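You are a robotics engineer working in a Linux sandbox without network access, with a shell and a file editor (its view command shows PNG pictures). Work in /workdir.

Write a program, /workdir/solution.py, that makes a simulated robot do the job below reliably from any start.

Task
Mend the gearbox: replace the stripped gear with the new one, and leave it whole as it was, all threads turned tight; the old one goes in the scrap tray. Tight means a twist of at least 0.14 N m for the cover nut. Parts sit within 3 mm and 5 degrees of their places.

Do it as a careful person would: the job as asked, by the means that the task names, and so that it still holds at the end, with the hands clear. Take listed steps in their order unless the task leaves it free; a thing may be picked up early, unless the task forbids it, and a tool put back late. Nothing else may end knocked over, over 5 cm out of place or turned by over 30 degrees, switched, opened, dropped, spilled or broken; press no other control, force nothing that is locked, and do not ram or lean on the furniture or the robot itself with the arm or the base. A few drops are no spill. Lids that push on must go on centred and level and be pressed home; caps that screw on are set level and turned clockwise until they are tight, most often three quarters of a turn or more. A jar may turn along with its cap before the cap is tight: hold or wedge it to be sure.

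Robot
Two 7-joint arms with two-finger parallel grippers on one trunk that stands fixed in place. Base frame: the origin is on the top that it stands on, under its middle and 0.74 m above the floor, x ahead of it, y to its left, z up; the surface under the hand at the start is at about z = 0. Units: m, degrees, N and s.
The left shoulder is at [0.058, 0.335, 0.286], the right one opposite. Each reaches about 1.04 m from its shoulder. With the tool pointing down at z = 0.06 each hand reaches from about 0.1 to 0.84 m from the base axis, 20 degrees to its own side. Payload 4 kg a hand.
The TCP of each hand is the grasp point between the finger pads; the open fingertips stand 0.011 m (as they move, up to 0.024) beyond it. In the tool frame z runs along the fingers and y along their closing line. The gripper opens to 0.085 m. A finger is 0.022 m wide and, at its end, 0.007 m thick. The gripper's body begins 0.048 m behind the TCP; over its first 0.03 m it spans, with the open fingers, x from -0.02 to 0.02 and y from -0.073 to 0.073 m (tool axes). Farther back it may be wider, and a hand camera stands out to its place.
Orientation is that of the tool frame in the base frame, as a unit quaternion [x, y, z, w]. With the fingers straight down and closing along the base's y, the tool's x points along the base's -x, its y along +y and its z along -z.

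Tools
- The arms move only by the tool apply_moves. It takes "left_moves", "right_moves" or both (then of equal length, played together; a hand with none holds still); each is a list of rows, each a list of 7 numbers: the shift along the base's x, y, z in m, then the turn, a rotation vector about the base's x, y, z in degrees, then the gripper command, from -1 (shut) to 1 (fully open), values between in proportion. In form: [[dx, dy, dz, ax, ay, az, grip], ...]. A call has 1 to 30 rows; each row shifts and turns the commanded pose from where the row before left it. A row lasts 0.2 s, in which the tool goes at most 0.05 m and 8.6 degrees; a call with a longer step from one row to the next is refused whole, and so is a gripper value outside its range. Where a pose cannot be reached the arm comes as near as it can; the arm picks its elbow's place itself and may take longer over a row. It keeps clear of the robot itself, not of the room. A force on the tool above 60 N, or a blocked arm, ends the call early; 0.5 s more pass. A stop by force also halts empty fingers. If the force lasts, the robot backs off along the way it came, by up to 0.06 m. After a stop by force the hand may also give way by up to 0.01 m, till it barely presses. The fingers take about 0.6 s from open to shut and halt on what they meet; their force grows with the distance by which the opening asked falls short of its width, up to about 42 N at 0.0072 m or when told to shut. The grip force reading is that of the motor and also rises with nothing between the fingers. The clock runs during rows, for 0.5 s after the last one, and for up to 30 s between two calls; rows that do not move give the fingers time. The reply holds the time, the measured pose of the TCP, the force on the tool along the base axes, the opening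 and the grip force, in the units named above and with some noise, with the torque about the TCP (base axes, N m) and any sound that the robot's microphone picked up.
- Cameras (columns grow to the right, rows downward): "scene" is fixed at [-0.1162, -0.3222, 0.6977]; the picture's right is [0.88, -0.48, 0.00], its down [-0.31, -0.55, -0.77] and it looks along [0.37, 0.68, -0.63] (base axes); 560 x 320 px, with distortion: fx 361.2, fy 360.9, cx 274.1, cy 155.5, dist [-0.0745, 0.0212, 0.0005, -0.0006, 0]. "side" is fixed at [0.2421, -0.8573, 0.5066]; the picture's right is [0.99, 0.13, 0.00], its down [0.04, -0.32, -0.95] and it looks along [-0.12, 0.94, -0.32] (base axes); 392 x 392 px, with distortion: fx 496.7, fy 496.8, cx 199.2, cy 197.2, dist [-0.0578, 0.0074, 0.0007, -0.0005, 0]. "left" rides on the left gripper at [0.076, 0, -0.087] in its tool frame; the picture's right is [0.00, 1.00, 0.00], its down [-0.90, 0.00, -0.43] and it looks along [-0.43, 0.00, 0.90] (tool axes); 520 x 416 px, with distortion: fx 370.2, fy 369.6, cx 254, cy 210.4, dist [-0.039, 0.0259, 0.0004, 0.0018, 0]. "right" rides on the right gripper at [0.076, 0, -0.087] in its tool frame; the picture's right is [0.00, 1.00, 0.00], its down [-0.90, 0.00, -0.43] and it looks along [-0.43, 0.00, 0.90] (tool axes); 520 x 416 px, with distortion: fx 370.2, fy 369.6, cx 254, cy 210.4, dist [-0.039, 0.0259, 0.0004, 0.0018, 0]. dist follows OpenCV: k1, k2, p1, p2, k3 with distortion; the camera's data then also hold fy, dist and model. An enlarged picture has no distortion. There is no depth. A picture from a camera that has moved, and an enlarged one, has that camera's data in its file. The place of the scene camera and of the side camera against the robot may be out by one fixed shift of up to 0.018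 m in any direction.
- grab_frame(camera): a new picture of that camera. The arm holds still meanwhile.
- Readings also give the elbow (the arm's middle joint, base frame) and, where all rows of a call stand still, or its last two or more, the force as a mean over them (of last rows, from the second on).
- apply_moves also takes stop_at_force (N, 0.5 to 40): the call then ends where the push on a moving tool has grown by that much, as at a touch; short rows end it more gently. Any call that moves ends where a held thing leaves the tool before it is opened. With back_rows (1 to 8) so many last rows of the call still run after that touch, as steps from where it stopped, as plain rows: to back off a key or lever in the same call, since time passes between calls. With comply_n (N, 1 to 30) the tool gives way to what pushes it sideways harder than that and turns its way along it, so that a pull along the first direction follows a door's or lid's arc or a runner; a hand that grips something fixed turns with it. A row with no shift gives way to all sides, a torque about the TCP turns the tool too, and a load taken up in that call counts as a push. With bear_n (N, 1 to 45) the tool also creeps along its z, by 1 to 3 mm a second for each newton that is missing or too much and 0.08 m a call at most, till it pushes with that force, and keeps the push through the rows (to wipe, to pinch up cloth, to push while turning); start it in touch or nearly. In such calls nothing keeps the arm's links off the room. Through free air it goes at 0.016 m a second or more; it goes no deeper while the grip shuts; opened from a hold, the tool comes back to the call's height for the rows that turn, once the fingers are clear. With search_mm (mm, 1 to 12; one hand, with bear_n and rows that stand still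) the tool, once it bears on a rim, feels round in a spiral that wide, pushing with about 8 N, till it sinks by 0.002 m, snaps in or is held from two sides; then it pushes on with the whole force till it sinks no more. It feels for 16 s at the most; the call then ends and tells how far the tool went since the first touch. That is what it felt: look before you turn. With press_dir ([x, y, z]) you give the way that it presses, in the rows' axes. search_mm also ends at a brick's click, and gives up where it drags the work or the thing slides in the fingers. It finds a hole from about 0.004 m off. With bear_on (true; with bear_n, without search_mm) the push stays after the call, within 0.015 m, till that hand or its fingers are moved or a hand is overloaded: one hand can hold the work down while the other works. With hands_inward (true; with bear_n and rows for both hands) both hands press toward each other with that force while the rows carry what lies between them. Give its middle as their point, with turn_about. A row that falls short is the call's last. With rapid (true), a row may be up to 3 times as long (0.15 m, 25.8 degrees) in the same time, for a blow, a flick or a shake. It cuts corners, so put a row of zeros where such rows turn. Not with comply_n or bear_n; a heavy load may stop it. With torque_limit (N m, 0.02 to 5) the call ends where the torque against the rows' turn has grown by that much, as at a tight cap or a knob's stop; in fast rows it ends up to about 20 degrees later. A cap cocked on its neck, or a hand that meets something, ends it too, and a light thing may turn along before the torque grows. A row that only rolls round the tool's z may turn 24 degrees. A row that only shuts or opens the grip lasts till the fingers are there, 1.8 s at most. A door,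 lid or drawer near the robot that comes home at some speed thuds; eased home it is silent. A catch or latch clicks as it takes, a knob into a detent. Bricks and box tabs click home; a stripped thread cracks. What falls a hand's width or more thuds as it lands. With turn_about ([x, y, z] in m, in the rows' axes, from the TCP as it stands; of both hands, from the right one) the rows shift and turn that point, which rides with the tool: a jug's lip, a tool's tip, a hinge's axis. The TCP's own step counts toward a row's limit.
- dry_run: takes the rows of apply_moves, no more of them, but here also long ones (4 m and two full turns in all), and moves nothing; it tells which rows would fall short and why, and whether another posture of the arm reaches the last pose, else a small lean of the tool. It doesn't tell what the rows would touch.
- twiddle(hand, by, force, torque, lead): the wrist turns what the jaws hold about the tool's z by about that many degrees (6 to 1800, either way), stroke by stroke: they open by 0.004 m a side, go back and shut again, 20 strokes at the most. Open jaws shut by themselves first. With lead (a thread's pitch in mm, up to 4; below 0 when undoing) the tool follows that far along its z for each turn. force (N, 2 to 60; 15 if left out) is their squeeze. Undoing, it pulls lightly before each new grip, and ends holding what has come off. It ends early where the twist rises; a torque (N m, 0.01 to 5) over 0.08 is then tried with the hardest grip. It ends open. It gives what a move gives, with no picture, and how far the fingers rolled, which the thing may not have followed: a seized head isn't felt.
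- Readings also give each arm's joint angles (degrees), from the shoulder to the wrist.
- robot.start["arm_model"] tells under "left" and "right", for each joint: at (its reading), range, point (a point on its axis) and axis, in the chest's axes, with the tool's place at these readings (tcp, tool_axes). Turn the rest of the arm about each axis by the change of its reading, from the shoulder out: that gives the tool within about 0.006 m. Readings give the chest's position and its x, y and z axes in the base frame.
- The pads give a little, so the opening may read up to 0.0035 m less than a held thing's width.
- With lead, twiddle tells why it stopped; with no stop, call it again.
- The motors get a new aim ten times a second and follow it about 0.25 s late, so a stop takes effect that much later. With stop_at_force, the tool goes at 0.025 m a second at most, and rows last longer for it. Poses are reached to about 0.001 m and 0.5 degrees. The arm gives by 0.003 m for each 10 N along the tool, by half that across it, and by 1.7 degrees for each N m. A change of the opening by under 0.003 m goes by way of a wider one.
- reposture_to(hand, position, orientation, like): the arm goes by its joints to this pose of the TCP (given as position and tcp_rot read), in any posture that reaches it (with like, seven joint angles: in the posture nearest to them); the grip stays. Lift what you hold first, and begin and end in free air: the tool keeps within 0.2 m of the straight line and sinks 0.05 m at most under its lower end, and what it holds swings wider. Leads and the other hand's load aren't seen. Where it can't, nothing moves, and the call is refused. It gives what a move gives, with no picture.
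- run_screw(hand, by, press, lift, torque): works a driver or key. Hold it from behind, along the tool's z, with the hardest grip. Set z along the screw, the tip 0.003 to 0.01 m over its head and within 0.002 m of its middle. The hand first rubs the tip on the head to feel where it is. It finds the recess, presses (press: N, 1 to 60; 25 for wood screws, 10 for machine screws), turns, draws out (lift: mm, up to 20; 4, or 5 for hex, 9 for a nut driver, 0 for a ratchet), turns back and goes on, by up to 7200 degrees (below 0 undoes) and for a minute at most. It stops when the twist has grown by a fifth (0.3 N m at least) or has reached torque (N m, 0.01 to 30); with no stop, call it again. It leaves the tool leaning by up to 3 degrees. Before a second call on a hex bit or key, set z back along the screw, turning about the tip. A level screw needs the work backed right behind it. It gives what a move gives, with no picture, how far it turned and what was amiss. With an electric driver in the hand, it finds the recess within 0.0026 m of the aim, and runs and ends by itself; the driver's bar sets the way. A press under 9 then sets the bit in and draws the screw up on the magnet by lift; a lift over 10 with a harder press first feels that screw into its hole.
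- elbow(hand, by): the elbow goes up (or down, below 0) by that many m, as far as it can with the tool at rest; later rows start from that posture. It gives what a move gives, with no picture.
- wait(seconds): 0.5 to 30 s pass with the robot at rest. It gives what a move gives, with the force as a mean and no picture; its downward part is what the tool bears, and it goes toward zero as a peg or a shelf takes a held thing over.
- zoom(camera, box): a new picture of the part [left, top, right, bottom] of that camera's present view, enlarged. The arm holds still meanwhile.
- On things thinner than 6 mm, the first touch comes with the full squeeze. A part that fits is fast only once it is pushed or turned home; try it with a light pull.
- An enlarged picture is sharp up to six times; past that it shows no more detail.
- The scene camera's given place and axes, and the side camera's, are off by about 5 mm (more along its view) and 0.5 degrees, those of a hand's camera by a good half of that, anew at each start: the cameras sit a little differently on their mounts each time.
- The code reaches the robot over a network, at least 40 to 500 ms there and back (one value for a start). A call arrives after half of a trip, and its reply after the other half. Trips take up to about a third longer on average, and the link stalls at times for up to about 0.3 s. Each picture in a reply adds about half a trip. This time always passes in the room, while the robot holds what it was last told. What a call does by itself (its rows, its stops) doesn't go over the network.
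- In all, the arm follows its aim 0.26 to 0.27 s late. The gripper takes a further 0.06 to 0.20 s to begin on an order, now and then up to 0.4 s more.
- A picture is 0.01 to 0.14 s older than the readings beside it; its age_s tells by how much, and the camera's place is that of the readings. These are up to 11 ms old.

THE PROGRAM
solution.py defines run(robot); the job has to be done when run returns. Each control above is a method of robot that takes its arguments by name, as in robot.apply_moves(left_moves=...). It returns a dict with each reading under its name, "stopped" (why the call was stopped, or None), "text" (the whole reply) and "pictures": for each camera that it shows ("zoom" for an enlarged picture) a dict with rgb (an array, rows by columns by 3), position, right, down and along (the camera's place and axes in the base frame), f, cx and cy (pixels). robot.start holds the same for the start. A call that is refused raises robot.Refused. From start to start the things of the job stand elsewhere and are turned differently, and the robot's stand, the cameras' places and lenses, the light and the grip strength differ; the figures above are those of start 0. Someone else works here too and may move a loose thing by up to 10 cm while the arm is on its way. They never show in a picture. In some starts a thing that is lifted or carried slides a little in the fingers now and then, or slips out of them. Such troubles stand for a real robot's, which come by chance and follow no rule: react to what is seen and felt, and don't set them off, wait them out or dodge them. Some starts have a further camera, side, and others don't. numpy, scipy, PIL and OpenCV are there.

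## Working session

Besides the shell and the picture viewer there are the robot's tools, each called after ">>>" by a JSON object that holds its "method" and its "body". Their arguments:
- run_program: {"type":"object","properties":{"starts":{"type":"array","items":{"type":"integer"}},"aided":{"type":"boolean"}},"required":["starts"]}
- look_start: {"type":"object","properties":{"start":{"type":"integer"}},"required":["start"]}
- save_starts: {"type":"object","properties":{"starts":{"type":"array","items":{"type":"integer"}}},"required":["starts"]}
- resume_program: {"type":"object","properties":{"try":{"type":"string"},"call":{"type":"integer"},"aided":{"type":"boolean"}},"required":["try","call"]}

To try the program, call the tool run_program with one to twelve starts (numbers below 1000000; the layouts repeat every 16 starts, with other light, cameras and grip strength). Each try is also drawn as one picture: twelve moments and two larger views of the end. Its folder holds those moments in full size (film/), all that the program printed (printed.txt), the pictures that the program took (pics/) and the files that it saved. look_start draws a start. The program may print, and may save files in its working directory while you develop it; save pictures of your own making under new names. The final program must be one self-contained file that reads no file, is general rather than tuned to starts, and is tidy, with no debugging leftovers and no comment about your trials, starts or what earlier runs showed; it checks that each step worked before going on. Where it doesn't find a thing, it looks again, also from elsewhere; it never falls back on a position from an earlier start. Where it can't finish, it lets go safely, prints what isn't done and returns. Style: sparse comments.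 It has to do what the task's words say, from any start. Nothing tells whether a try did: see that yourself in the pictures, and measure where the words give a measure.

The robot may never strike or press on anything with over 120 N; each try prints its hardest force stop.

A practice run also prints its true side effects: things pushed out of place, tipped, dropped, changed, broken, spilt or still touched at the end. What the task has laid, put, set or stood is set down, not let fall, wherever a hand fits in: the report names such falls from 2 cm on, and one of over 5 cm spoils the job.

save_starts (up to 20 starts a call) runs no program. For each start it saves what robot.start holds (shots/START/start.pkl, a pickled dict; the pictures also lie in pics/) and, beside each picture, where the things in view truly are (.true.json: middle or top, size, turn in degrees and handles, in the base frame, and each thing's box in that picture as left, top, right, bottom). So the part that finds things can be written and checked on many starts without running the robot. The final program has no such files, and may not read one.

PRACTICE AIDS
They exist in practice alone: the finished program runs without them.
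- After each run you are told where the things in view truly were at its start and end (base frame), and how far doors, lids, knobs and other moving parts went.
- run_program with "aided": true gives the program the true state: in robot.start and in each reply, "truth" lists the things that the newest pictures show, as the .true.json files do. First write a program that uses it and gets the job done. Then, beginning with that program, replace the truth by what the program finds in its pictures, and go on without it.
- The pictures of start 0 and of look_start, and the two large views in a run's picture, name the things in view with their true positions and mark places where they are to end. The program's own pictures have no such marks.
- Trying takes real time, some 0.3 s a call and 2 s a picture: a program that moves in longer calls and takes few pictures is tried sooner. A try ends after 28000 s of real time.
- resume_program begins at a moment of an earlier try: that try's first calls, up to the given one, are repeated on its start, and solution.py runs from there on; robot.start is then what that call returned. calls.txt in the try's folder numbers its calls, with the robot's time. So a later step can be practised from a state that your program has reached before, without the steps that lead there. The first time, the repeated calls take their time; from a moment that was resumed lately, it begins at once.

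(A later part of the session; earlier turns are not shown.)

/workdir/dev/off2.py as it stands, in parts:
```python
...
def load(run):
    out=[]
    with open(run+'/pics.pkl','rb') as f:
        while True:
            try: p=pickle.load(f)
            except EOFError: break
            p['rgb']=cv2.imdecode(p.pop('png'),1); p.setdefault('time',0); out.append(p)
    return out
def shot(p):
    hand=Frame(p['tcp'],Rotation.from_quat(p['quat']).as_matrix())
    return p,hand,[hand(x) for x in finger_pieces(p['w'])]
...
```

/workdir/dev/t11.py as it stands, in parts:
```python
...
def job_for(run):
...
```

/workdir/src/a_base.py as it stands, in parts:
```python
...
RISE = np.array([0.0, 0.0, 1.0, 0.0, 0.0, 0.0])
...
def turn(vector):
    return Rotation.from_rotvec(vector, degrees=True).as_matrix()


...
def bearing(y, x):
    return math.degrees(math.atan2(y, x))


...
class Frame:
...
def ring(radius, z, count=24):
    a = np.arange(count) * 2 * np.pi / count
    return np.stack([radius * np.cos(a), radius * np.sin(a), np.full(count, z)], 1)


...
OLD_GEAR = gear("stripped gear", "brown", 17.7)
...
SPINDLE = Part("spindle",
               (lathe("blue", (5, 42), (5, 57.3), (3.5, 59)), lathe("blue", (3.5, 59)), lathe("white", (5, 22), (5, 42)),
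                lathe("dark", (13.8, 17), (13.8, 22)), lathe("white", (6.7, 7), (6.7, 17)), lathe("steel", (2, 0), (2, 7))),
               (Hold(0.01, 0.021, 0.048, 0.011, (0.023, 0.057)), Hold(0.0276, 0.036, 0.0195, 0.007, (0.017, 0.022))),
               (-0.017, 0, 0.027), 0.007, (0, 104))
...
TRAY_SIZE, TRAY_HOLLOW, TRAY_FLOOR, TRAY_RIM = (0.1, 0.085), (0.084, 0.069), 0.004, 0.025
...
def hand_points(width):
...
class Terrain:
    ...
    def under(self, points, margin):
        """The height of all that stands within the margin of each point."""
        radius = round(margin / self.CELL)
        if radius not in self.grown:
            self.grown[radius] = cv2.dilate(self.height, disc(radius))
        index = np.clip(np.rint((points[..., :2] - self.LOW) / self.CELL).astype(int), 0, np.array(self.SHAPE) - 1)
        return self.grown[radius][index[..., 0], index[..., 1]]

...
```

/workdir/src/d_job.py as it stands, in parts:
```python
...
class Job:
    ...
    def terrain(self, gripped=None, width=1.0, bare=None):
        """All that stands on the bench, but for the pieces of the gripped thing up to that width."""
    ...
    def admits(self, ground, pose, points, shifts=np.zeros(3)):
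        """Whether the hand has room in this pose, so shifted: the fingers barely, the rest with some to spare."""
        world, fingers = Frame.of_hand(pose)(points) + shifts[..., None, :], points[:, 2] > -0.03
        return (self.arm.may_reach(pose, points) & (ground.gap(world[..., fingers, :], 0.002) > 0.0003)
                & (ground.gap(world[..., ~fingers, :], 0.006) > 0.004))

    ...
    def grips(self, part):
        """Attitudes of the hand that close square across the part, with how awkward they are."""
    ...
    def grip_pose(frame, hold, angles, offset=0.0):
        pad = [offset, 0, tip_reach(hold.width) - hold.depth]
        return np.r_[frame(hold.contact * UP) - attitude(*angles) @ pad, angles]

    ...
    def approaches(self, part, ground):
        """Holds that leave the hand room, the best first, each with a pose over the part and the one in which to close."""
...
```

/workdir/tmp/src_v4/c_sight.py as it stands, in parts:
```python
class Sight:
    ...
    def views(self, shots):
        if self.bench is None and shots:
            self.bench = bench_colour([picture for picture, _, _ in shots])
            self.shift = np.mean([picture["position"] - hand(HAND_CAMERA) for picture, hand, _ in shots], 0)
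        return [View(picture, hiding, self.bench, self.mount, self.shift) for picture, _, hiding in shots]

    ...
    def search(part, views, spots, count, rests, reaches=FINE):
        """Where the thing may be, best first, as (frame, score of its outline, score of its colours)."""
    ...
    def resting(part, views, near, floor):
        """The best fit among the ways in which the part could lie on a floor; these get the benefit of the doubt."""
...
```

```bash
cd /workdir; python3 dev/pv.py 4 400 '050_start90' 175 around tour; sed -n 200,236p runs/050_start90/log.txt | cut -c1-170 | grep -v dry
```

```text
20
# short -0.2083
169 app1 t320.4 [126.5 12.1 58.0] y-224.9 l0.6 F[0.3, -0.1, -0.2] M[-0.03, 0.03, 0.0] w21.6 g0  E[7, -12, 65] 
170 app3 t321.8 [126.6 12.0 88.3] y-224.9 l0.6 F[0.0, -0.1, -0.6] M[-0.03, 0.0, -0.02] w21.6 g0  E[6, -14, 66] 
171 pic look stripped gear
# look stripped gear 0.66 err [0.0, 0.0, 0.0] t0/0
# == pick new gear
172 rep t324.7 [126.7 11.9 87.8] y-224.9 l0.6 F[0.0, 1.0, -0.9] M[0.01, 0.01, 0.02] w21.6 g0  E[6, -14, 66] 
174 app10 t330.4 [64.5 218.0 84.6] y-224.9 l-0.0 F[0.4, -0.3, 0.4] M[-0.03, 0.0, 0.01] w21.6 g0  E[2, -3, 58] forme[213, -192, 20] y-88 t0 
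175 pic look new gear
# look new gear 0.08 err [144.0, -176.4, 4.0] t0/37
# TROUBLE the new gear is not where it was
176 app1 t332.3 [64.3 217.5 84.8] y-224.9 l-0.0 F[0.5, -0.7, 0.1] M[-0.01, 0.0, 0.02] w29.4 g0  E[2, -3, 58] 
177 app8 t334.6 [64.7 217.6 119.7] y-224.9 l-0.0 F[-0.4, 0.0, 1.0] M[0.0, 0.01, -0.02] w29.4 g0 stop=10 E[2, -5, 60] 
# == find new gear
178 app1 t336.1 [64.7 217.6 119.2] y-224.9 l-0.0 F[-0.2, 0.2, -0.6] M[0.01, 0.02, -0.05] w85.0 g0  E[2, -5, 59] 
180 app5 t338.6 [107.5 174.4 203.4] y-225.1 l-24.7 F[-0.3, 0.0, 0.7] M[0.01, 0.03, -0.02] w85.0 g0  E[12, -16, 67] 
181 pic around new gear
# lying 0.14 err [8.2, -259.6, -5.5] t112/37
186 app15 t345.6 [147.9 148.1 203.5] y-116.4 l-25.3 F[-0.6, -0.1, 0.4] M[-0.01, 0.0, -0.01] w85.0 g0  E[17, -4, 57] forme[37, -192, 20] y-92 t0 narro[11, 966, 26] y-90 t0
187 app12 t348.7 [180.8 124.9 203.7] y-23.2 l-25.5 F[-0.6, 0.2, 0.1] M[-0.03, 0.01, 0.02] w85.0 g0  E[14, -9, 62] 
188 app11 t351.8 [3.2 216.3 202.9] y-0.0 l-25.1 F[-0.3, 0.5, -0.6] M[0.01, -0.04, 0.0] w85.0 g0  E[5, -3, 58] 
189 pic around new gear
# lying 0.19 err [354.0, -30.3, 0.7] t37/37
192 app19 t359.2 [-50.6 217.8 178.3] y-120.4 l8.0 F[0.7, 0.3, -0.7] M[0.04, 0.02, 0.0] w85.0 g0  E[3, -8, 62] 
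193 app8 t363.1 [-51.1 218.7 178.0] y-180.5 l25.0 F[-0.9, 0.8, 0.2] M[-0.08, 0.01, 0.01] w85.0 g0  E[1, -1, 56] 
194 pic around new gear
# lying 0.22 err [108.9, -7.1, -5.5] t112/37
# guesses [('0.17 0.45', 'err [346.3, -453.1, -1.0] t79/37'), ('0.16 0.45', 'err [343.2, -450.1, -2.2] t44/37'), ('0.17 0.42', 'err [274.4, -400.9, 43.6] t81/37'), ('0.16
```

View /workdir/tmp/a.png

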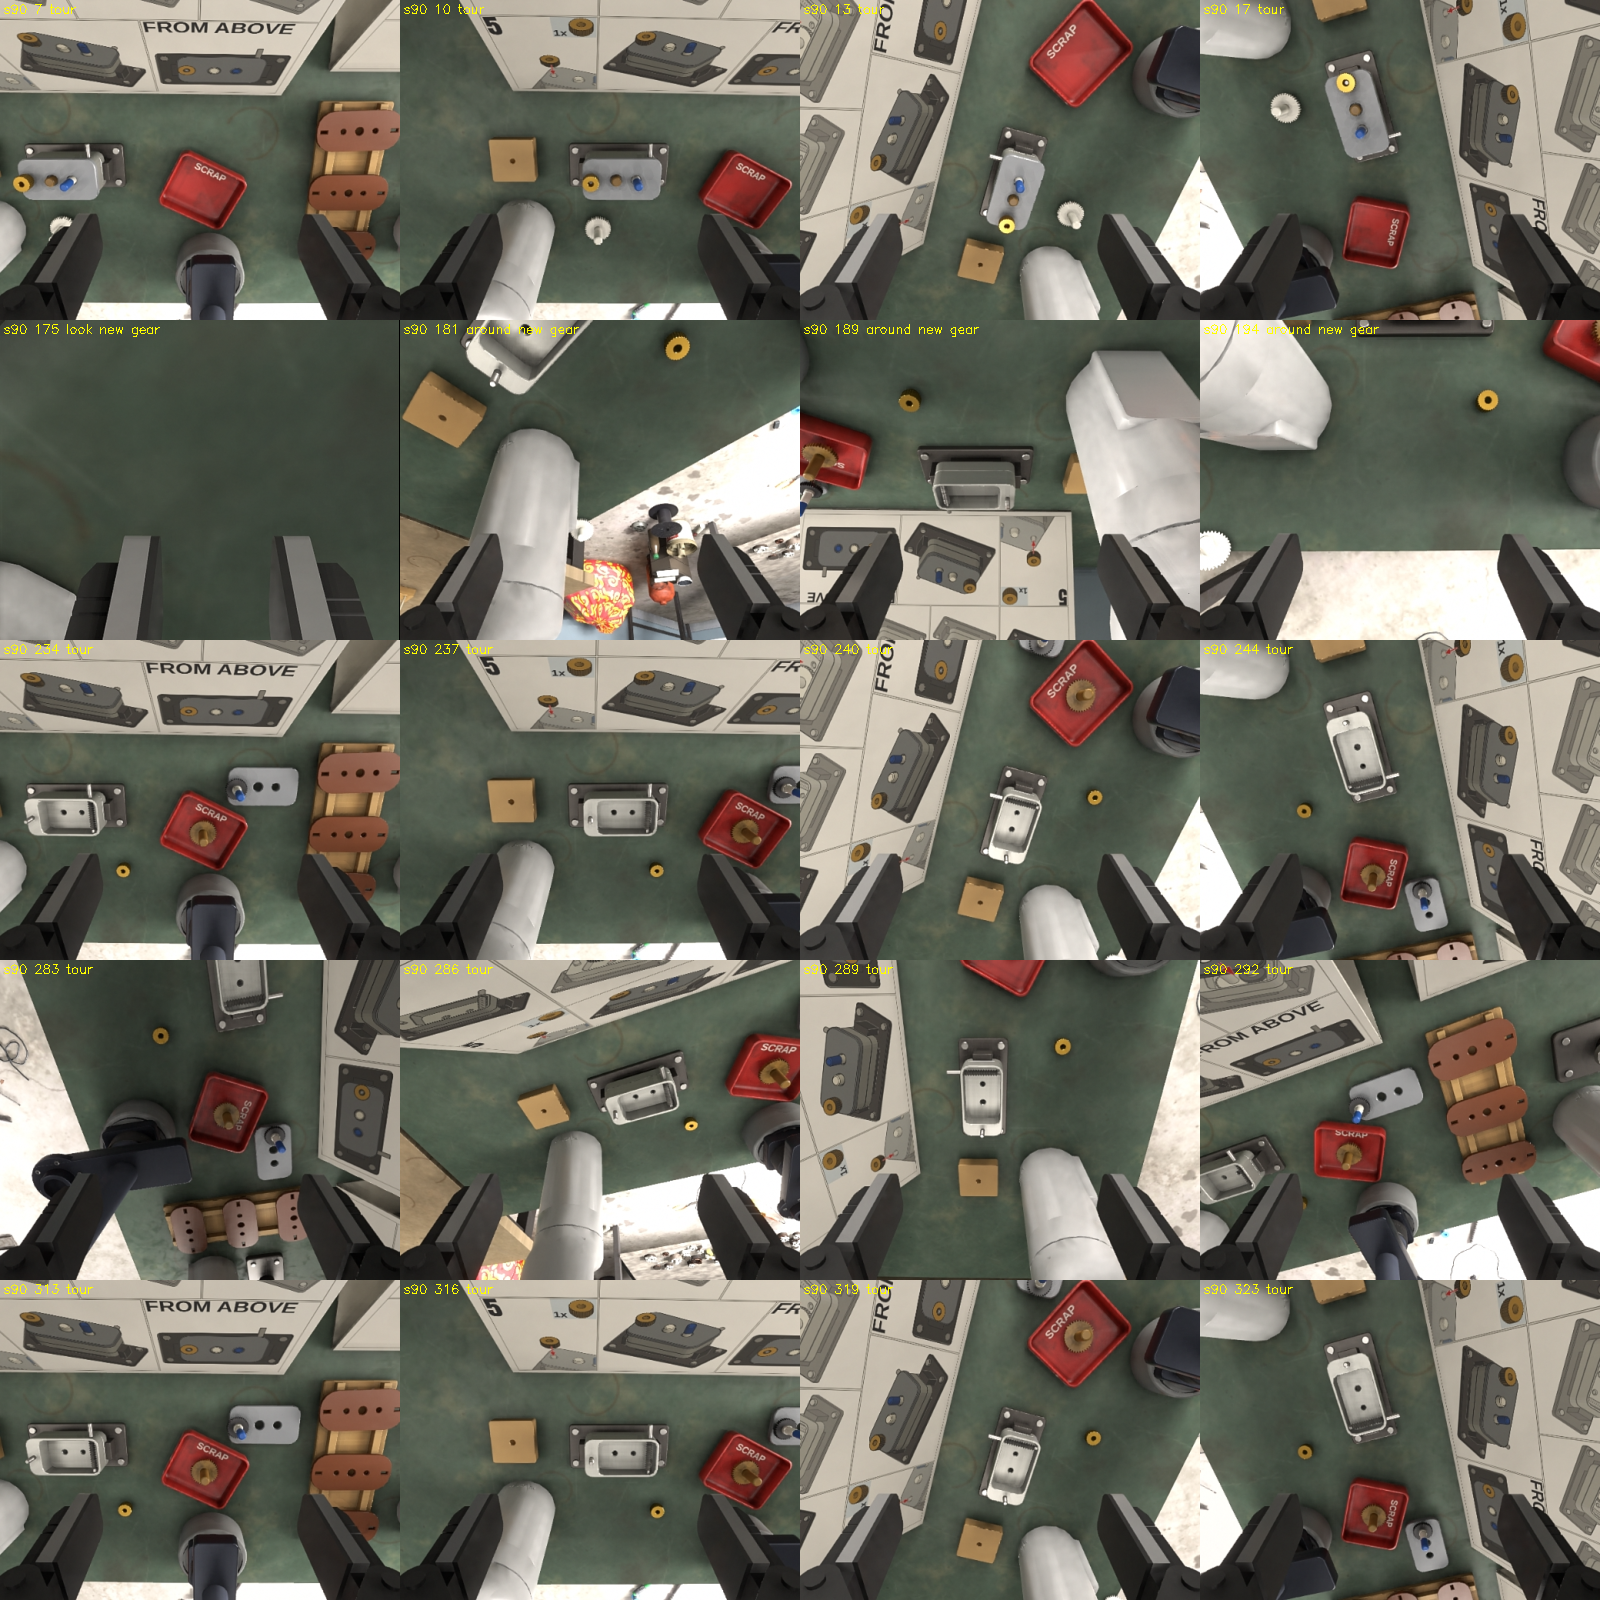

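```bash
cd /workdir; cat > dev/t25.py <<'EOF'
import glob,re,numpy as np
for f in sorted(glob.glob('runs/0[345]*_start*/log.txt')):
    txt=open(f).read()
    if '== pick new gear' not in txt or 'TOPPLE' in txt.upper(): continue
    step=''; first=None; ev=None; last=None; t=0
    for line in txt.split('\n'):
        if line.startswith('# =='): 
            step=line[5:]
            if step=='pick new gear' and ev: print(f[5:-8], ev, '| at pick t%.0f'%t, last); break
            if step=='seat new gear': break
        m=re.match(r'\d+ \w+ t([\d.]+) \[([-\d. ]+)\]',line)
        if m: t=float(m.group(1)); tcp=m.group(2)
        m=re.search(r'new g\[(-?\d+), (-?\d+), (-?\d+)\] y(-?\d+) t(\d+)',line)
        if m:
            v=[int(x) for x in m.groups()]; last=v
            if first is None: first=v
            elif ev is None and np.hypot(v[0]-first[0],v[1]-first[1])>8:
                ev='%s -> %s in "%s" t%.0f tcp %s'%(first[:2],v,step,t,tcp)
                if step=='pick new gear': print(f[5:-8], ev); break
EOF
python3 dev/t25.py | cut -c1-200; ls -d runs/0[345]*_start* | wc -l
```

```text
030_start0 [262, 419] -> [318, 443, 21, -89, 37] in "pick new gear" t297 tcp 262.0 418.3 82.9
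030_start10 [64, 218] -> [159, 182, 54, 18, 37] in "pick new gear" t298 tcp 224.0 194.3 126.0
030_start13 [245, 164] -> [230, 126, 21, 175, 79] in "pick new gear" t308 tcp 246.0 162.4 84.7
030_start14 [66, 245] -> [67, 70, 14, 157, 112] in "pick new gear" t312 tcp 61.3 122.6 110.2
030_start15 [60, 141] -> [241, 118, 19, 171, 88] in "pick new gear" t352 tcp 224.5 183.8 126.8
030_start3 [238, 304] -> [243, 83, 20, -120, 37] in "pick new gear" t296 tcp 243.6 130.2 109.6
032_start16 [262, 419] -> [237, 433, 14, -130, 112] in "pick new gear" t352 tcp 259.7 408.4 82.4
037_start29 [245, 164] -> [229, 253, 20, -149, 37] in "pick new gear" t430 tcp 243.8 159.4 79.9
040_start50 [241, 186] -> [242, 250, 20, 66, 37] in "pick new gear" t443 tcp 240.8 184.3 83.4
046_start65 [239, 323] -> [249, 347, 14, -141, 112] in "pick new gear" t343 tcp 237.6 323.4 86.4
047_start78 [66, 245] -> [10, 284, 20, -140, 37] in "pick new gear" t470 tcp 73.2 238.7 81.4
047_start84 [50, 146] -> [-47, 145, 14, -141, 112] in "pick new gear" t681 tcp 50.7 147.4 84.7
047_start86 [249, 389] -> [239, 454, 20, -147, 37] in "pick new gear" t477 tcp 240.7 384.7 82.8
050_start82 [241, 186] -> [260, 125, 20, 63, 37] in "pick new gear" t410 tcp 241.1 184.8 84.8
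050_start90 [65, 218] -> [27, 267, 20, -30, 37] in "pick cover" t230 tcp 115.7 164.0 100.9 | at pick t322 [-81, 400, 20, -32, 37]
99
```

```bash
cd /workdir; grep "^#" runs/050_start88/log.txt | cut -c1-130 | sed -n '/DROP/,$p' | grep -v "velocity\|watch\|lying" | head -70; grep -o "spind\[[^]]*\] y[-0-9]* t[0-9]*" runs/050_start88/log.txt | uniq | tail -32 | tr '\n' ';'
```

```text
# DROP spindle share 0.58 [0.1705, 0.0756, 0.1243, -269.919, 0.162, -0.0001]
# TROUBLE the spindle has slipped out
# == find spindle
# inspect spindle 0.78 err [-0.4, 0.0, 0.6] t104/104
# == pick spindle
# TROUBLE the spindle had to be drawn into the open
# == find spindle
# inspect spindle 0.76 err [-0.3, 0.3, -4.4] t103/104
# == pick spindle
# look spindle 0.65 err [-2.0, 3.6, -4.4] t103/104
# TROUBLE no hold on the spindle
# == pick spindle
# look spindle 0.72 err [-0.7, 1.9, -4.4] t103/104
# TROUBLE no hold on the spindle
# == pick spindle
# look spindle 0.67 err [0.5, -1.0, -4.4] t103/104
# TROUBLE no hold on the spindle
# == pick spindle
# look spindle 0.75 err [0.0, 0.6, -4.4] t103/104
# TROUBLE no hold on the spindle
# == pick spindle
# look spindle 0.66 err [-1.1, 3.1, -3.4] t103/103
# TROUBLE no hold on the spindle
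# == pick spindle
# look spindle 0.72 err [-0.9, 1.3, -3.4] t103/103
# TROUBLE no hold on the spindle
# == pick spindle
# look spindle 0.61 err [1.0, -2.7, -3.4] t103/103
# TROUBLE no hold on the spindle
# == pick spindle
# look spindle 0.69 err [0.3, -1.3, -4.4] t103/104
# held spindle 0.69 err [0.2, -0.7, -3.3] t103/104 change [1.6, 0.0, 0.0]
# == put in cover
# == set down spindle
# held spindle 0.73 err [-0.5, -0.6, -3.7] t104/105 change [-0.1, -0.3, 0.0]
# short 18.3296
# held spindle 0.61 err [0.3, -0.8, -4.8] t103/97 change [-0.1, 0.3, 0.0]
# TROUBLE the spindle does not come down to the bench
# held spindle 0.65 err [-0.4, -0.6, -4.0] t102/97 change [-0.2, 0.1, 0.0]
# == put in cover
# == set down spindle
# TROUBLE there is no way to put the spindle down
# held spindle 0.67 err [-0.3, -0.4, -3.3] t101/97 change [-0.1, -0.1, 0.0]
# == put in cover
# == set down spindle
# held spindle 0.66 err [0.2, 0.2, -3.3] t103/100 change [-0.0, -0.0, 0.0]
# short -2.7122
# look spindle 0.72 err [-0.3, 0.1, -2.0] t104/103
# == find spindle
# inspect spindle 0.70 err [0.2, 0.3, 0.6] t104/103
# == pick stripped gear
# look stripped gear 0.66 err [-0.2, -0.3, -0.0] t1/0
# held stripped gear 0.64 err [-0.5, -0.3, -0.0] t1/0 change [-0.1, 0.2, 0.0]
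# == put in scrap tray
# held stripped gear 0.65 err [-0.1, -0.9, 0.1] t1/1 change [0.1, 0.1, 0.0]
# look scrap tray 0.83 err [0.3, 0.8, -0.5] t0/0
# held stripped gear 0.69 err [-0.1, -1.0, -0.4] t1/1 change [-0.0, 0.2, 0.0]
# look scrap tray 0.82 err [0.0, 0.8, -0.5] t0/0
# short -0.0697
# look stripped gear 0.68 err [-0.3, 0.2, 0.0] t0/0
# == pick new gear
# look new gear 0.61 err [-0.5, -0.1, -0.0] t0/0
# held new gear 0.67 err [0.0, -0.1, -0.0] t0/1 change [-0.1, -0.0, 0.0]
# == seat new gear
# held new gear 0.41 err [0.1, -0.2, -0.6] t0/1 change [0.0, 0.2, 0.0]
# short -0.1
# look new gear 0.49 err [-0.9, 0.4, -0.0] t0/0
# == pick spindle
# look spindle 0.70 err [0.0, 0.1, 0.6] t104/103
# held spindle 0.53 err [-0.0, -0.4, -0.4] t104/102 change [0.3, -0.0, 0.0]
spind[128, 32, 16] y-92 t103;spind[129, 31, 21] y-92 t103;spind[152, 17, 81] y-102 t62;spind[152, 17, 80] y-102 t62;spind[181, -23, 85] y-124 t1;spind[181, -22, 75] y-124 t1;spind[182, -23, 110] y-124 t1;spind[151, -30, 188] y-132 t78;spind[163, -78, 134] y-132 t78;spind[163, -77, 135] y-132 t78;spind[163, -77, 131] y-132 t78;spind[164, -135, 132] y-43 t78;spind[219, -134, 133] y47 t78;spind[197, 126, 110] y-63 t90;spind[205, 392, 88] y-167 t102;spind[207, 430, 66] y178 t104;spind[211, 430, 62] y177 t103;spind[210, 429, 15] y178 t103;spind[210, 430, 15] y178 t103;spind[210, 431, 11] y178 t103;spind[210, 431, 11] y179 t103;spind[210, 431, 16] y179 t103;spind[209, 431, 22] y179 t103;spind[84, 465, 66] y-123 t103;spind[84, 466, 62] y-122 t103;spind[84, 467, 15] y-123 t103;spind[83, 466, 16] y-123 t103;spind[84, 466, 16] y-123 t103;spind[83, 466, 16] y-123 t103;spind[85, 467, 15] y-123 t103;spind[84, 467, 12] y-123 t103;spind[85, 467, 11] y-123 t103;
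```

```bash
cd /workdir; grep "^#" runs/050_start88/log.txt | cut -c1-150 | sed -n '/DROP/,$p' | grep -v "velocity\|watch" | sed -n '73,110p'; grep -n -A22 "inspect spindle 0.78" runs/050_start88/log.txt | grep -v dry | cut -c1-230; grep -c "dry no" runs/050_start88/log.txt
```

```text
# held spindle 0.53 err [-0.0, -0.4, -0.4] t104/102 change [0.3, -0.0, 0.0]
# == put in cover
# == set down spindle
# held spindle 0.48 err [-0.0, -0.3, 0.3] t103/102 change [-0.1, -0.1, 0.0]
# short 0.1075
# look spindle 0.72 err [-0.6, 0.6, 0.7] t104/103
# == find spindle
# lying 0.60 err [0.4, 0.9, 0.6] t104/103
# inspect spindle 0.72 err [-0.3, 0.7, 0.6] t104/103
# == pick spindle
# look spindle 0.72 err [-0.7, 0.1, 0.6] t104/103
# held spindle 0.57 err [-0.1, 0.3, 0.6] t104/103 change [-0.5, -0.0, 0.0]
# == put in cover
# == set down spindle
# held spindle 0.61 err [-0.1, 0.1, 0.3] t103/103 change [-0.1, -0.0, 0.0]
# short -0.4827
# look spindle 0.69 err [0.0, -0.7, 1.4] t104/103
# == find spindle
# lying 0.62 err [-0.9, 0.7, 0.6] t104/103
# inspect spindle 0.71 err [-0.7, 0.4, 0.6] t104/103
# == pick spindle
# look spindle 0.73 err [-0.3, -0.1, 0.6] t104/103
# held spindle 0.73 err [-0.5, 0.9, -0.4] t104/104 change [-0.0, -0.2, 0.0]
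# == put in cover
# == set down spindle
# held spindle 0.64 err [-0.5, 0.2, -0.6] t104/104 change [-0.1, -0.1, 0.0]
# short -0.5152
# look spindle 0.74 err [-0.5, -0.4, 0.1] t104/103
# == find spindle
# lying 0.61 err [-1.0, -0.3, 0.6] t104/103
# inspect spindle 0.72 err [-0.6, -0.3, 0.6] t104/103
# == pick spindle
# look spindle 0.71 err [0.3, -0.5, 0.6] t104/103
# held spindle 0.63 err [0.4, 0.6, 0.6] t104/103 change [0.1, -0.1, 0.0]
# == put in cover
# held spindle 0.64 err [-0.1, -0.2, -1.1] t0/1 change [-0.0, 0.0, 1.6]
# look cover 0.35 err [-16.5, 49.4, 0.0] t0/0
# TROUBLE the cover is not where it was
201:# inspect spindle 0.78 err [-0.4, 0.0, 0.6] t104/104
202-# == pick spindle
203-174 app1 t308.9 [205.4 28.0 110.9] y-89.8 l-0.3 F[-0.8, 0.1, 0.4] M[-0.03, -0.03, 0.0] w0.0 g18  E[19, -18, 66] 
205-176 app12 t312.2 [205.1 41.3 96.2] y-176.2 l-0.1 F[0.8, -0.5, -0.5] M[0.01, 0.0, -0.02] w0.0 g18  E[13, -14, 65] 
206-177 app12 t315.3 [205.1 57.7 81.5] y-270.1 l0.4 F[-0.9, -0.3, 0.2] M[-0.02, 0.01, -0.02] w0.0 g18  E[7, -9, 63] 
207-178 app11 t318.1 [205.5 56.5 55.0] y-270.0 l0.2 F[-0.3, -0.1, -0.3] M[-0.03, 0.03, 0.03] w0.0 g17 stop=2 E[8, -7, 62] spind[205, 57, 15] y-139 t103 stopped in row 11 (right hand): the force on the tool changed by as much as wa
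208-179 app29 t324.6 [240.8 -71.6 48.8] y-270.0 l-0.1 F[-0.1, 1.4, 2.4] M[0.03, 0.0, 0.03] w0.0 g12 bear=4,comp=8,pres=[0, 0, -1] E[13, -13, 65] spind[241, -31, 16] y-160 t104 cover[192, -107, 4] y-93 t0 tray[214, -17, 13] y-9 t0 
209-180 app3 t325.8 [241.0 -73.2 78.2] y-269.8 l0.0 F[0.0, -0.9, -0.3] M[-0.04, -0.01, -0.03] w0.0 g18  E[11, -15, 67] 
210-# TROUBLE the spindle had to be drawn into the open
211-181 app8 t328.0 [240.6 -72.5 112.9] y-270.0 l0.1 F[0.0, -0.2, -0.9] M[0.03, 0.02, 0.0] w0.0 g18 stop=10 E[9, -18, 68] 
212-# == find spindle
213-182 app1 t329.5 [240.6 -72.5 112.6] y-270.0 l0.1 F[-0.3, -0.3, 0.1] M[-0.02, 0.04, 0.01] w85.2 g0  E[9, -18, 68] 
215-184 app5 t331.5 [220.9 -21.7 210.7] y-269.8 l0.1 F[-0.1, -0.5, -0.3] M[-0.04, -0.02, 0.01] w85.2 g0  E[7, -24, 70] 
216-185 pic around spindle
217-# lying 0.68 err [-0.5, 1.5, -4.4] t104/104
219-187 app5 t335.9 [240.3 0.5 109.8] y-270.0 l-0.2 F[-0.1, 0.1, -0.4] M[0.03, 0.0, -0.02] w85.2 g0  E[9, -14, 66] 
220-188 pic inspect spindle
221-189 wai t337.2 [240.1 0.6 110.2] y-270.0 l-0.2 F[-0.2, 0.1, -0.9] M[0.01, 0.0, -0.04] w85.2 g0 seco=0.5 E[9, -14, 66] 
222-190 pic inspect spindle
223-191 wai t339.6 [240.1 0.6 110.1] y-270.0 l-0.2 F[0.4, 0.1, 0.5] M[0.01, 0.03, 0.01] w85.2 g0 seco=1.5 E[9, -14, 66] 
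92
```

```bash
cd /workdir; python3 dev/pv.py 4 380 '050_start88' "inspect spindle" "around spindle"
```

```text
49
```

View /workdir/tmp/a.png

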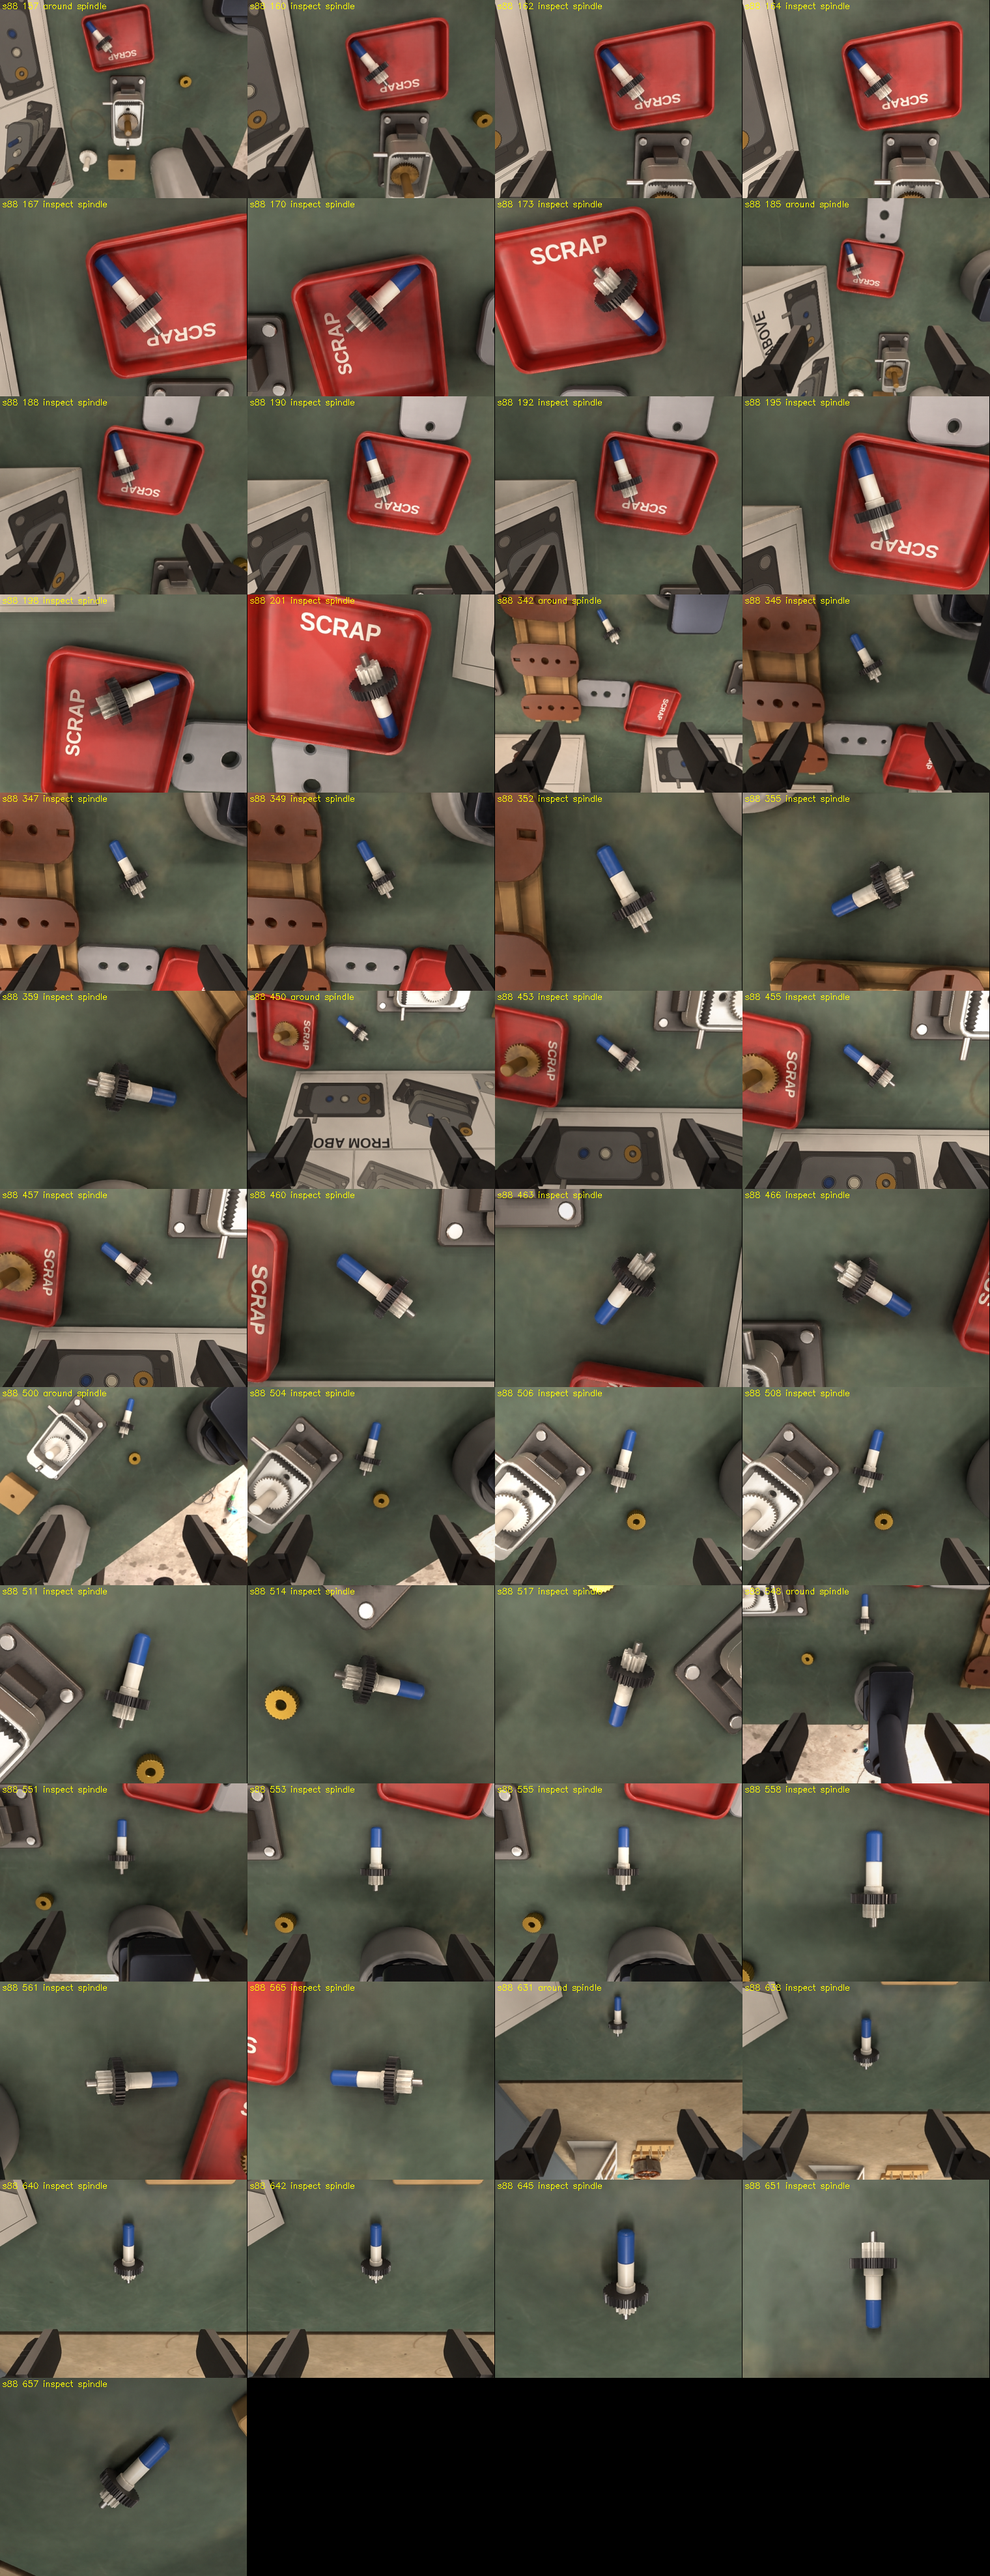

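```bash
cd /workdir; grep "^#" runs/050_start88/log.txt | cut -c1-170 | sed -n '/cover is not where/,$p' | grep -v "velocity" | head -48; cat dev/t11.py | head -50
```

```text
# TROUBLE the cover is not where it was
# held spindle 0.66 err [-0.3, 0.4, -1.2] t0/1 change [0.0, 0.1, 0.0]
# == find cover
# lying 0.69 err [-0.5, 1.0, 0.0] t0/0
# watch 0.69 err [-0.8, 1.0, 0.0] t0/0
# inspect cover 0.72 err [-0.5, 0.1, 0.0] t1/0
# == put in cover
# == set down spindle
# held spindle 0.74 err [-0.1, 1.0, 0.1] t104/103 change [0.0, 0.1, 0.0]
# short -0.6725
# look spindle 0.72 err [0.1, -0.7, 0.7] t104/103
# == find spindle
# lying 0.62 err [-0.0, 0.0, 0.6] t104/103
# watch 0.71 err [-0.1, -0.3, 0.6] t104/103
# inspect spindle 0.70 err [0.1, -0.1, 0.6] t104/103
# == pick spindle
# look spindle 0.75 err [-0.0, -0.9, 0.6] t104/103
# held spindle 0.77 err [-0.2, -0.8, 0.6] t104/103 change [-0.1, 0.0, 0.0]
# == put in cover
# == set down spindle
# held spindle 0.72 err [0.6, -1.0, 1.2] t104/103 change [-0.0, -0.1, 0.0]
# short -0.6273
# look spindle 0.73 err [-0.0, 0.3, 0.8] t104/103
# == find spindle
# guesses []
# guesses []
# guesses []
# guesses []
# Traceback (most recent call last):
exec(open('/workdir/dev/off2.py').read())
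import os
def job_for(run):
    pics=load(run); s=sight_for(pics,run); n=int(run.split('start')[1])%16
    class R: start=pickle.load(open('/workdir/shots/%d/start.pkl'%n,'rb'))
    job=Job(R); job.sight=s
    first=[]
    for p in pics:
        if p['tag']!='tour': break
        first.append(p)
    tr=dict(pics[len(first)+2]['truth'])
    job.bare=s.bare_bench(s.views([shot(p) for p in first]))
    c=tr['cover']; job.box=Frame.upright([c['centre'][0],c['centre'][1],0],90)
    job.bare|=Terrain.inside(job.box,np.add(BASE_SIZE,0.008))
    t=tr['tray']; job.register(TRAY,Frame.upright([*t['centre'][:2],0],t['yaw']))
    g=tr['new gear']; job.register(NEW_GEAR,Frame([*g['centre'][:2],0]))
    job.arm.reply=dict(R.start); job.arm.reply['right_tcp_rot']=Rotation.from_matrix(attitude(-240)).as_quat(); job.arm.reply['right_joint angles']=[0]*6+[-140]
    job.arm.reply['right_position']=[0.19,0.12,0.14]
    return job,tr
def rest_frame(part,xy,tilt,az):
    R=turn([0,0,az])@turn([0,tilt,0]); a=R@part.shape[0].corners.mean(0)
    return Frame([xy[0]-a[0],xy[1]-a[1],-(part.corners@R[2]).min()],R)
if __name__=='__main__':
    rng=np.random.default_rng(1); res={112:[]}
    for run in sorted(glob.glob('/workdir/runs/032_start*')):
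        job,tr=job_for(run); home=job.places.pop(NEW_GEAR).p; 
        job.bare|=Terrain.within(home,0.03)
        if home[1]>0.36: job.bare|=(Terrain.XY[...,1]>tr['gearbox leaflet']['centre'][1]+0.215)&(Terrain.XY[...,1]<0.6)&(Terrain.XY[...,0]>0.12)
        job.go=lambda *a,**k: True; job.arm.grip=lambda w: None
        for tilt in res:
            k=0
            while k<12:
                a=rng.uniform(0,2*np.pi); xy=home[:2]+rng.uniform(0.03,0.1)*np.array([np.cos(a),np.sin(a)])
                f=rest_frame(NEW_GEAR,xy,tilt,rng.uniform(0,360)); job.places.pop(NEW_GEAR,None)
                if job.terrain().gap(f(NEW_GEAR.corners)*[1,1,0],0.002)<0: continue
                k+=1; job.places[NEW_GEAR]=f
                try: pose=job.approach(NEW_GEAR)[1]; res[tilt].append(1)
                except NoWay: res[tilt].append(0); print(run[-2:],tilt,np.round(xy,3),round(bearing(f.R[1,2],f.R[0,2])),end=' | ')
    print(); print({k:np.mean(v) for k,v in res.items()})
```

```bash
cd /workdir; grep -n "" runs/050_start88/log.txt | tail -75 | cut -c1-330 | grep -v "^[0-9]*:  \|^[0-9]*:# held" | awk '{ if ($0 ~ /dry no/) { c++; if (c%8==1) print } else print }' | head -40
```

```text
866:697 dry no 22: right hand would fall short: row 3, 4, 5, 6, 7, 8, 9, 10, 11, 12, 13, 14, 15, 16, 17, 18, 19, 20, 21, 22 (row 3: the arm would meet the robot's body; short by 0.027 m and 0.0 degrees; another posture of the arm reaches the last pose)
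874:705 dry no 16: right hand would fall short: row 3, 4, 5, 6, 7, 8, 9, 10, 11, 12, 13, 14, 15, 16 (row 3: the arm would meet the robot's body; short by 0.026 m and 4.0 degrees; another posture of the arm reaches the last pose)
882:713 dry no 29: right hand would fall short: row 3, 4, 5, 6, 7, 8, 9, 10, 11, 12, 13, 14, 15, 16, 17, 18, 19, 20, 21, 22, 23, 24, 25, 26, 27, 28, 29 (row 3: the arm would meet the robot's body; short by 0.027 m and 0.0 degrees; another posture of the arm reaches the last pose)
884:# guesses []
891:721 dry no 24: right hand would fall short: row 4, 5, 6, 7, 8, 9, 10, 11, 12, 13, 14, 15, 16, 17, 18, 19, 20, 21, 22, 23, 24 (row 4: the arm would meet the other arm; short by 0.006 m and 0.0 degrees; another posture of the arm reaches the last pose)
899:729 dry no 23: right hand would fall short: row 3, 4, 5, 6, 7, 8, 9, 10, 11, 12, 13, 14, 15, 16, 17, 18, 19, 20, 21, 22, 23 (row 3: the arm would meet the robot's body; short by 0.026 m and 2.0 degrees; another posture of the arm reaches the last pose)
904:# guesses []
908:737 dry no 21: right hand would fall short: row 2, 3, 4, 5, 6, 7, 8, 9, 10, 11, 12, 13, 14, 15, 16, 17, 18, 19, 20, 21 (row 2: the arm would meet the robot's body; short by 0.042 m and 0.0 degrees; another posture of the arm reaches the last pose)
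916:745 dry no 21: right hand would fall short: row 3, 4, 5, 6, 7, 8, 9, 10, 11, 12, 13, 14, 17, 18, 19, 20, 21 (row 3: the arm would meet the robot's body; short by 0.027 m and 5.0 degrees; another posture of the arm reaches the last pose)
924:753 dry no 27: right hand would fall short: row 2, 3, 4, 5, 6, 7, 8, 9, 10, 11, 12, 13, 14, 15, 16, 17, 18, 19, 20, 21, 22, 23, 24, 25, 26, 27 (row 2: the arm would meet the robot's body; short by 0.042 m and 0.0 degrees; another posture of the arm reaches the last pose)
925:# guesses []
926:# Traceback (most recent call last):
938:<run_path>.Stuck: the spindle is nowhere to be seen
939:
940:754 app9 t1071.9 [106.0 455.3 122.5] y-210.2 l-35.2 F[-1.0, -0.6, 2.1] M[-0.09, -0.06, 0.02] w85.4 g0  E[18, 6, 39] stops so far: 1 | stopped in row 5 (right hand): the arm was blocked (arm near the robot's body); the commanded pose is now the measured one
```

```bash
cd /workdir; cat dev/off2.py | head -30; cat > dev/t26.py <<'EOF'
exec(open('/workdir/dev/t11.py').read().split("if __name__")[0])
job,tr=job_for('050_start88')
p=[p for p in load('050_start88') if p['n']==173][0]; t=p['truth']['spindle']; print(t)
for az in range(0,360,5):
    R=turn([0,0,az])@turn([0,104,0])
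f=None
v=job.sight.views([shot(q) for q in load('050_start88') if q['n'] in (167,170,173)])
f,s=job.sight.resting(SPINDLE,v,Frame(np.array(t['centre'])-SPINDLE.middle),0.004); print(f(SPINDLE.middle),s,bearing(f.R[1,2],f.R[0,2]))
job.places[SPINDLE]=f; job.places[OLD_GEAR]=job.box*Frame(OLD_GEAR.seat)
print(len(list(job.approaches(SPINDLE,job.terrain()))))
import inspect
src=open('/workdir/src/d_job.py').read()
part=SPINDLE; self=job
arm, frame, ground, whole = self.arm, self.places[part], self.terrain(part), self.terrain()
outline, hand = frame(part.corners), hand_points(0.0)
shifts = np.vstack([ring(radius, 0) for radius in np.arange(0.015, 0.14, 0.015)])
ways = outline + np.linspace(0, shifts, 13)[:, :, None]
blocked = (ground.under(ways, 0) > TRAY_FLOOR + 0.001).mean(-1)
c1 = 20 * np.maximum(0, blocked[1:] - blocked[0]).max(0) ; c2= 4 * np.linalg.norm(shifts, axis=1)
c3 = sum((ground.under(ways[-1], margin) > TRAY_FLOOR + 0.001).mean(-1) for margin in (0, 0.008, 0.016, 0.024))
poses = [self.grip_pose(frame, part.holds[0], angles) + 0.002 * RISE for awkward, angles in self.grips(part) if awkward < 0.9]
c4=0
for spare in (0, 0.006, 0.012):
    opened = hand_points(part.holds[0].opening + spare)
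    c4 = c4+0.5 * ~np.any([self.admits(ground, pose, opened, shifts) for pose in poses], 0)
c=c1+c2+c3+c4
print(blocked[0,0])
for k in np.argsort(c)[:10]: print(shifts[k].round(3), c1[k].round(2),c2[k].round(2),c3[k].round(2),c4[k])
EOF
python3 dev/t26.py
```

```text
import pickle, sys, glob, time
import numpy as np, cv2
src=''.join(open('/workdir/src/%s.py'%n).read() for n in ('a_base','b_view','c_sight','d_job'))+open('/workdir/dev/trace2.py').read()
class _T: truth={}; tag=''
TR=_T(); NAMES = {'cover nut': 'nut', 'gear cover': 'cover', 'clutch spindle': 'spindle', 'scrap tray': 'tray'}
def note(*a): print('#',*[np.round(x,4).tolist() if isinstance(x,(np.ndarray,float)) else x for x in a])
exec(compile(src,'src','exec'))
def load(run):
    out=[]
    with open(run+'/pics.pkl','rb') as f:
        while True:
            try: p=pickle.load(f)
            except EOFError: break
            p['rgb']=cv2.imdecode(p.pop('png'),1); p.setdefault('time',0); out.append(p)
    return out
def shot(p):
    hand=Frame(p['tcp'],Rotation.from_quat(p['quat']).as_matrix())
    return p,hand,[hand(x) for x in finger_pieces(p['w'])]
def sight_for(pics,run=None):
    s=Sight.__new__(Sight); s.mount=np.zeros(6); s.shift=np.zeros(3); s.bench=None
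    first=[]
    for p in pics:
        if p['tag']!='tour': break
        first.append(p)
    s.views([shot(p) for p in first])
    if run:
        for l in open(run+'/log.txt'):
            if l.startswith('# calibrated'): s.mount[:]=eval(l[l.rindex('['):])
    return sTraceback (most recent call last):
  File "/workdir/dev/t26.py", line 2, in <module>
    job,tr=job_for('050_start88')
           ~~~~~~~^^^^^^^^^^^^^^^
  File "<string>", line 4, in job_for
  File "<string>", line 10, in load
FileNotFoundError: [Errno 2] No such file or directory: '050_start88/pics.pkl'
```

```bash
cd /workdir; sed -i "s/'050_start88'/'runs\/050_start88'/g" dev/t26.py; python3 dev/t26.py
```

```text
{'name': 'clutch spindle', 'centre': [0.205, 0.057, 0.015], 'size': [0.027, 0.027, 0.059], 'yaw': -139.0, 'tilt': 104, 'foot_top_z': [-0.006, 0.036]}
[0.20455754 0.05703567 0.01557691] 0.7756055283546448 -49.50738369534811
0
0.1388888888888889Traceback (most recent call last):
  File "/workdir/dev/t26.py", line 28, in <module>
    for k in np.argsort(c)[:10]: print(shifts[k].round(3), c1[k].round(2),c2[k].round(2),c3[k].round(2),c4[k])
                                                                                                        ~~^^^
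IndexError: invalid index to scalar variable.
```

```bash
cd /workdir; sed -i 's/for awkward, angles in self.grips(part) if awkward < 0.9/for _, angles in sorted(self.grips(part))[:16]/' dev/t26.py; python3 dev/t26.py | tail -11
```

```text
0.1388888888888889
[-0.035 -0.13   0.   ] 0.76 0.54 0.0 1.0
[-0.    -0.135  0.   ] 0.49 0.54 0.0 1.5
[-0.    -0.105  0.   ] 1.11 0.42 0.0 1.0
[-0.031 -0.116  0.   ] 1.11 0.48 0.0 1.0
[ 0.027 -0.101  0.   ] 0.76 0.42 0.0 1.5
[ 0.068 -0.117  0.   ] 0.62 0.54 0.04 1.5
[-0.027 -0.101  0.   ] 1.32 0.42 0.0 1.0
[-0.014  0.004  0.   ] 0.0 0.06 1.27 1.5
[-0.068 -0.117  0.   ] 0.83 0.54 0.0 1.5
[ 0.053 -0.091  0.   ] 0.97 0.42 0.0 1.5
```

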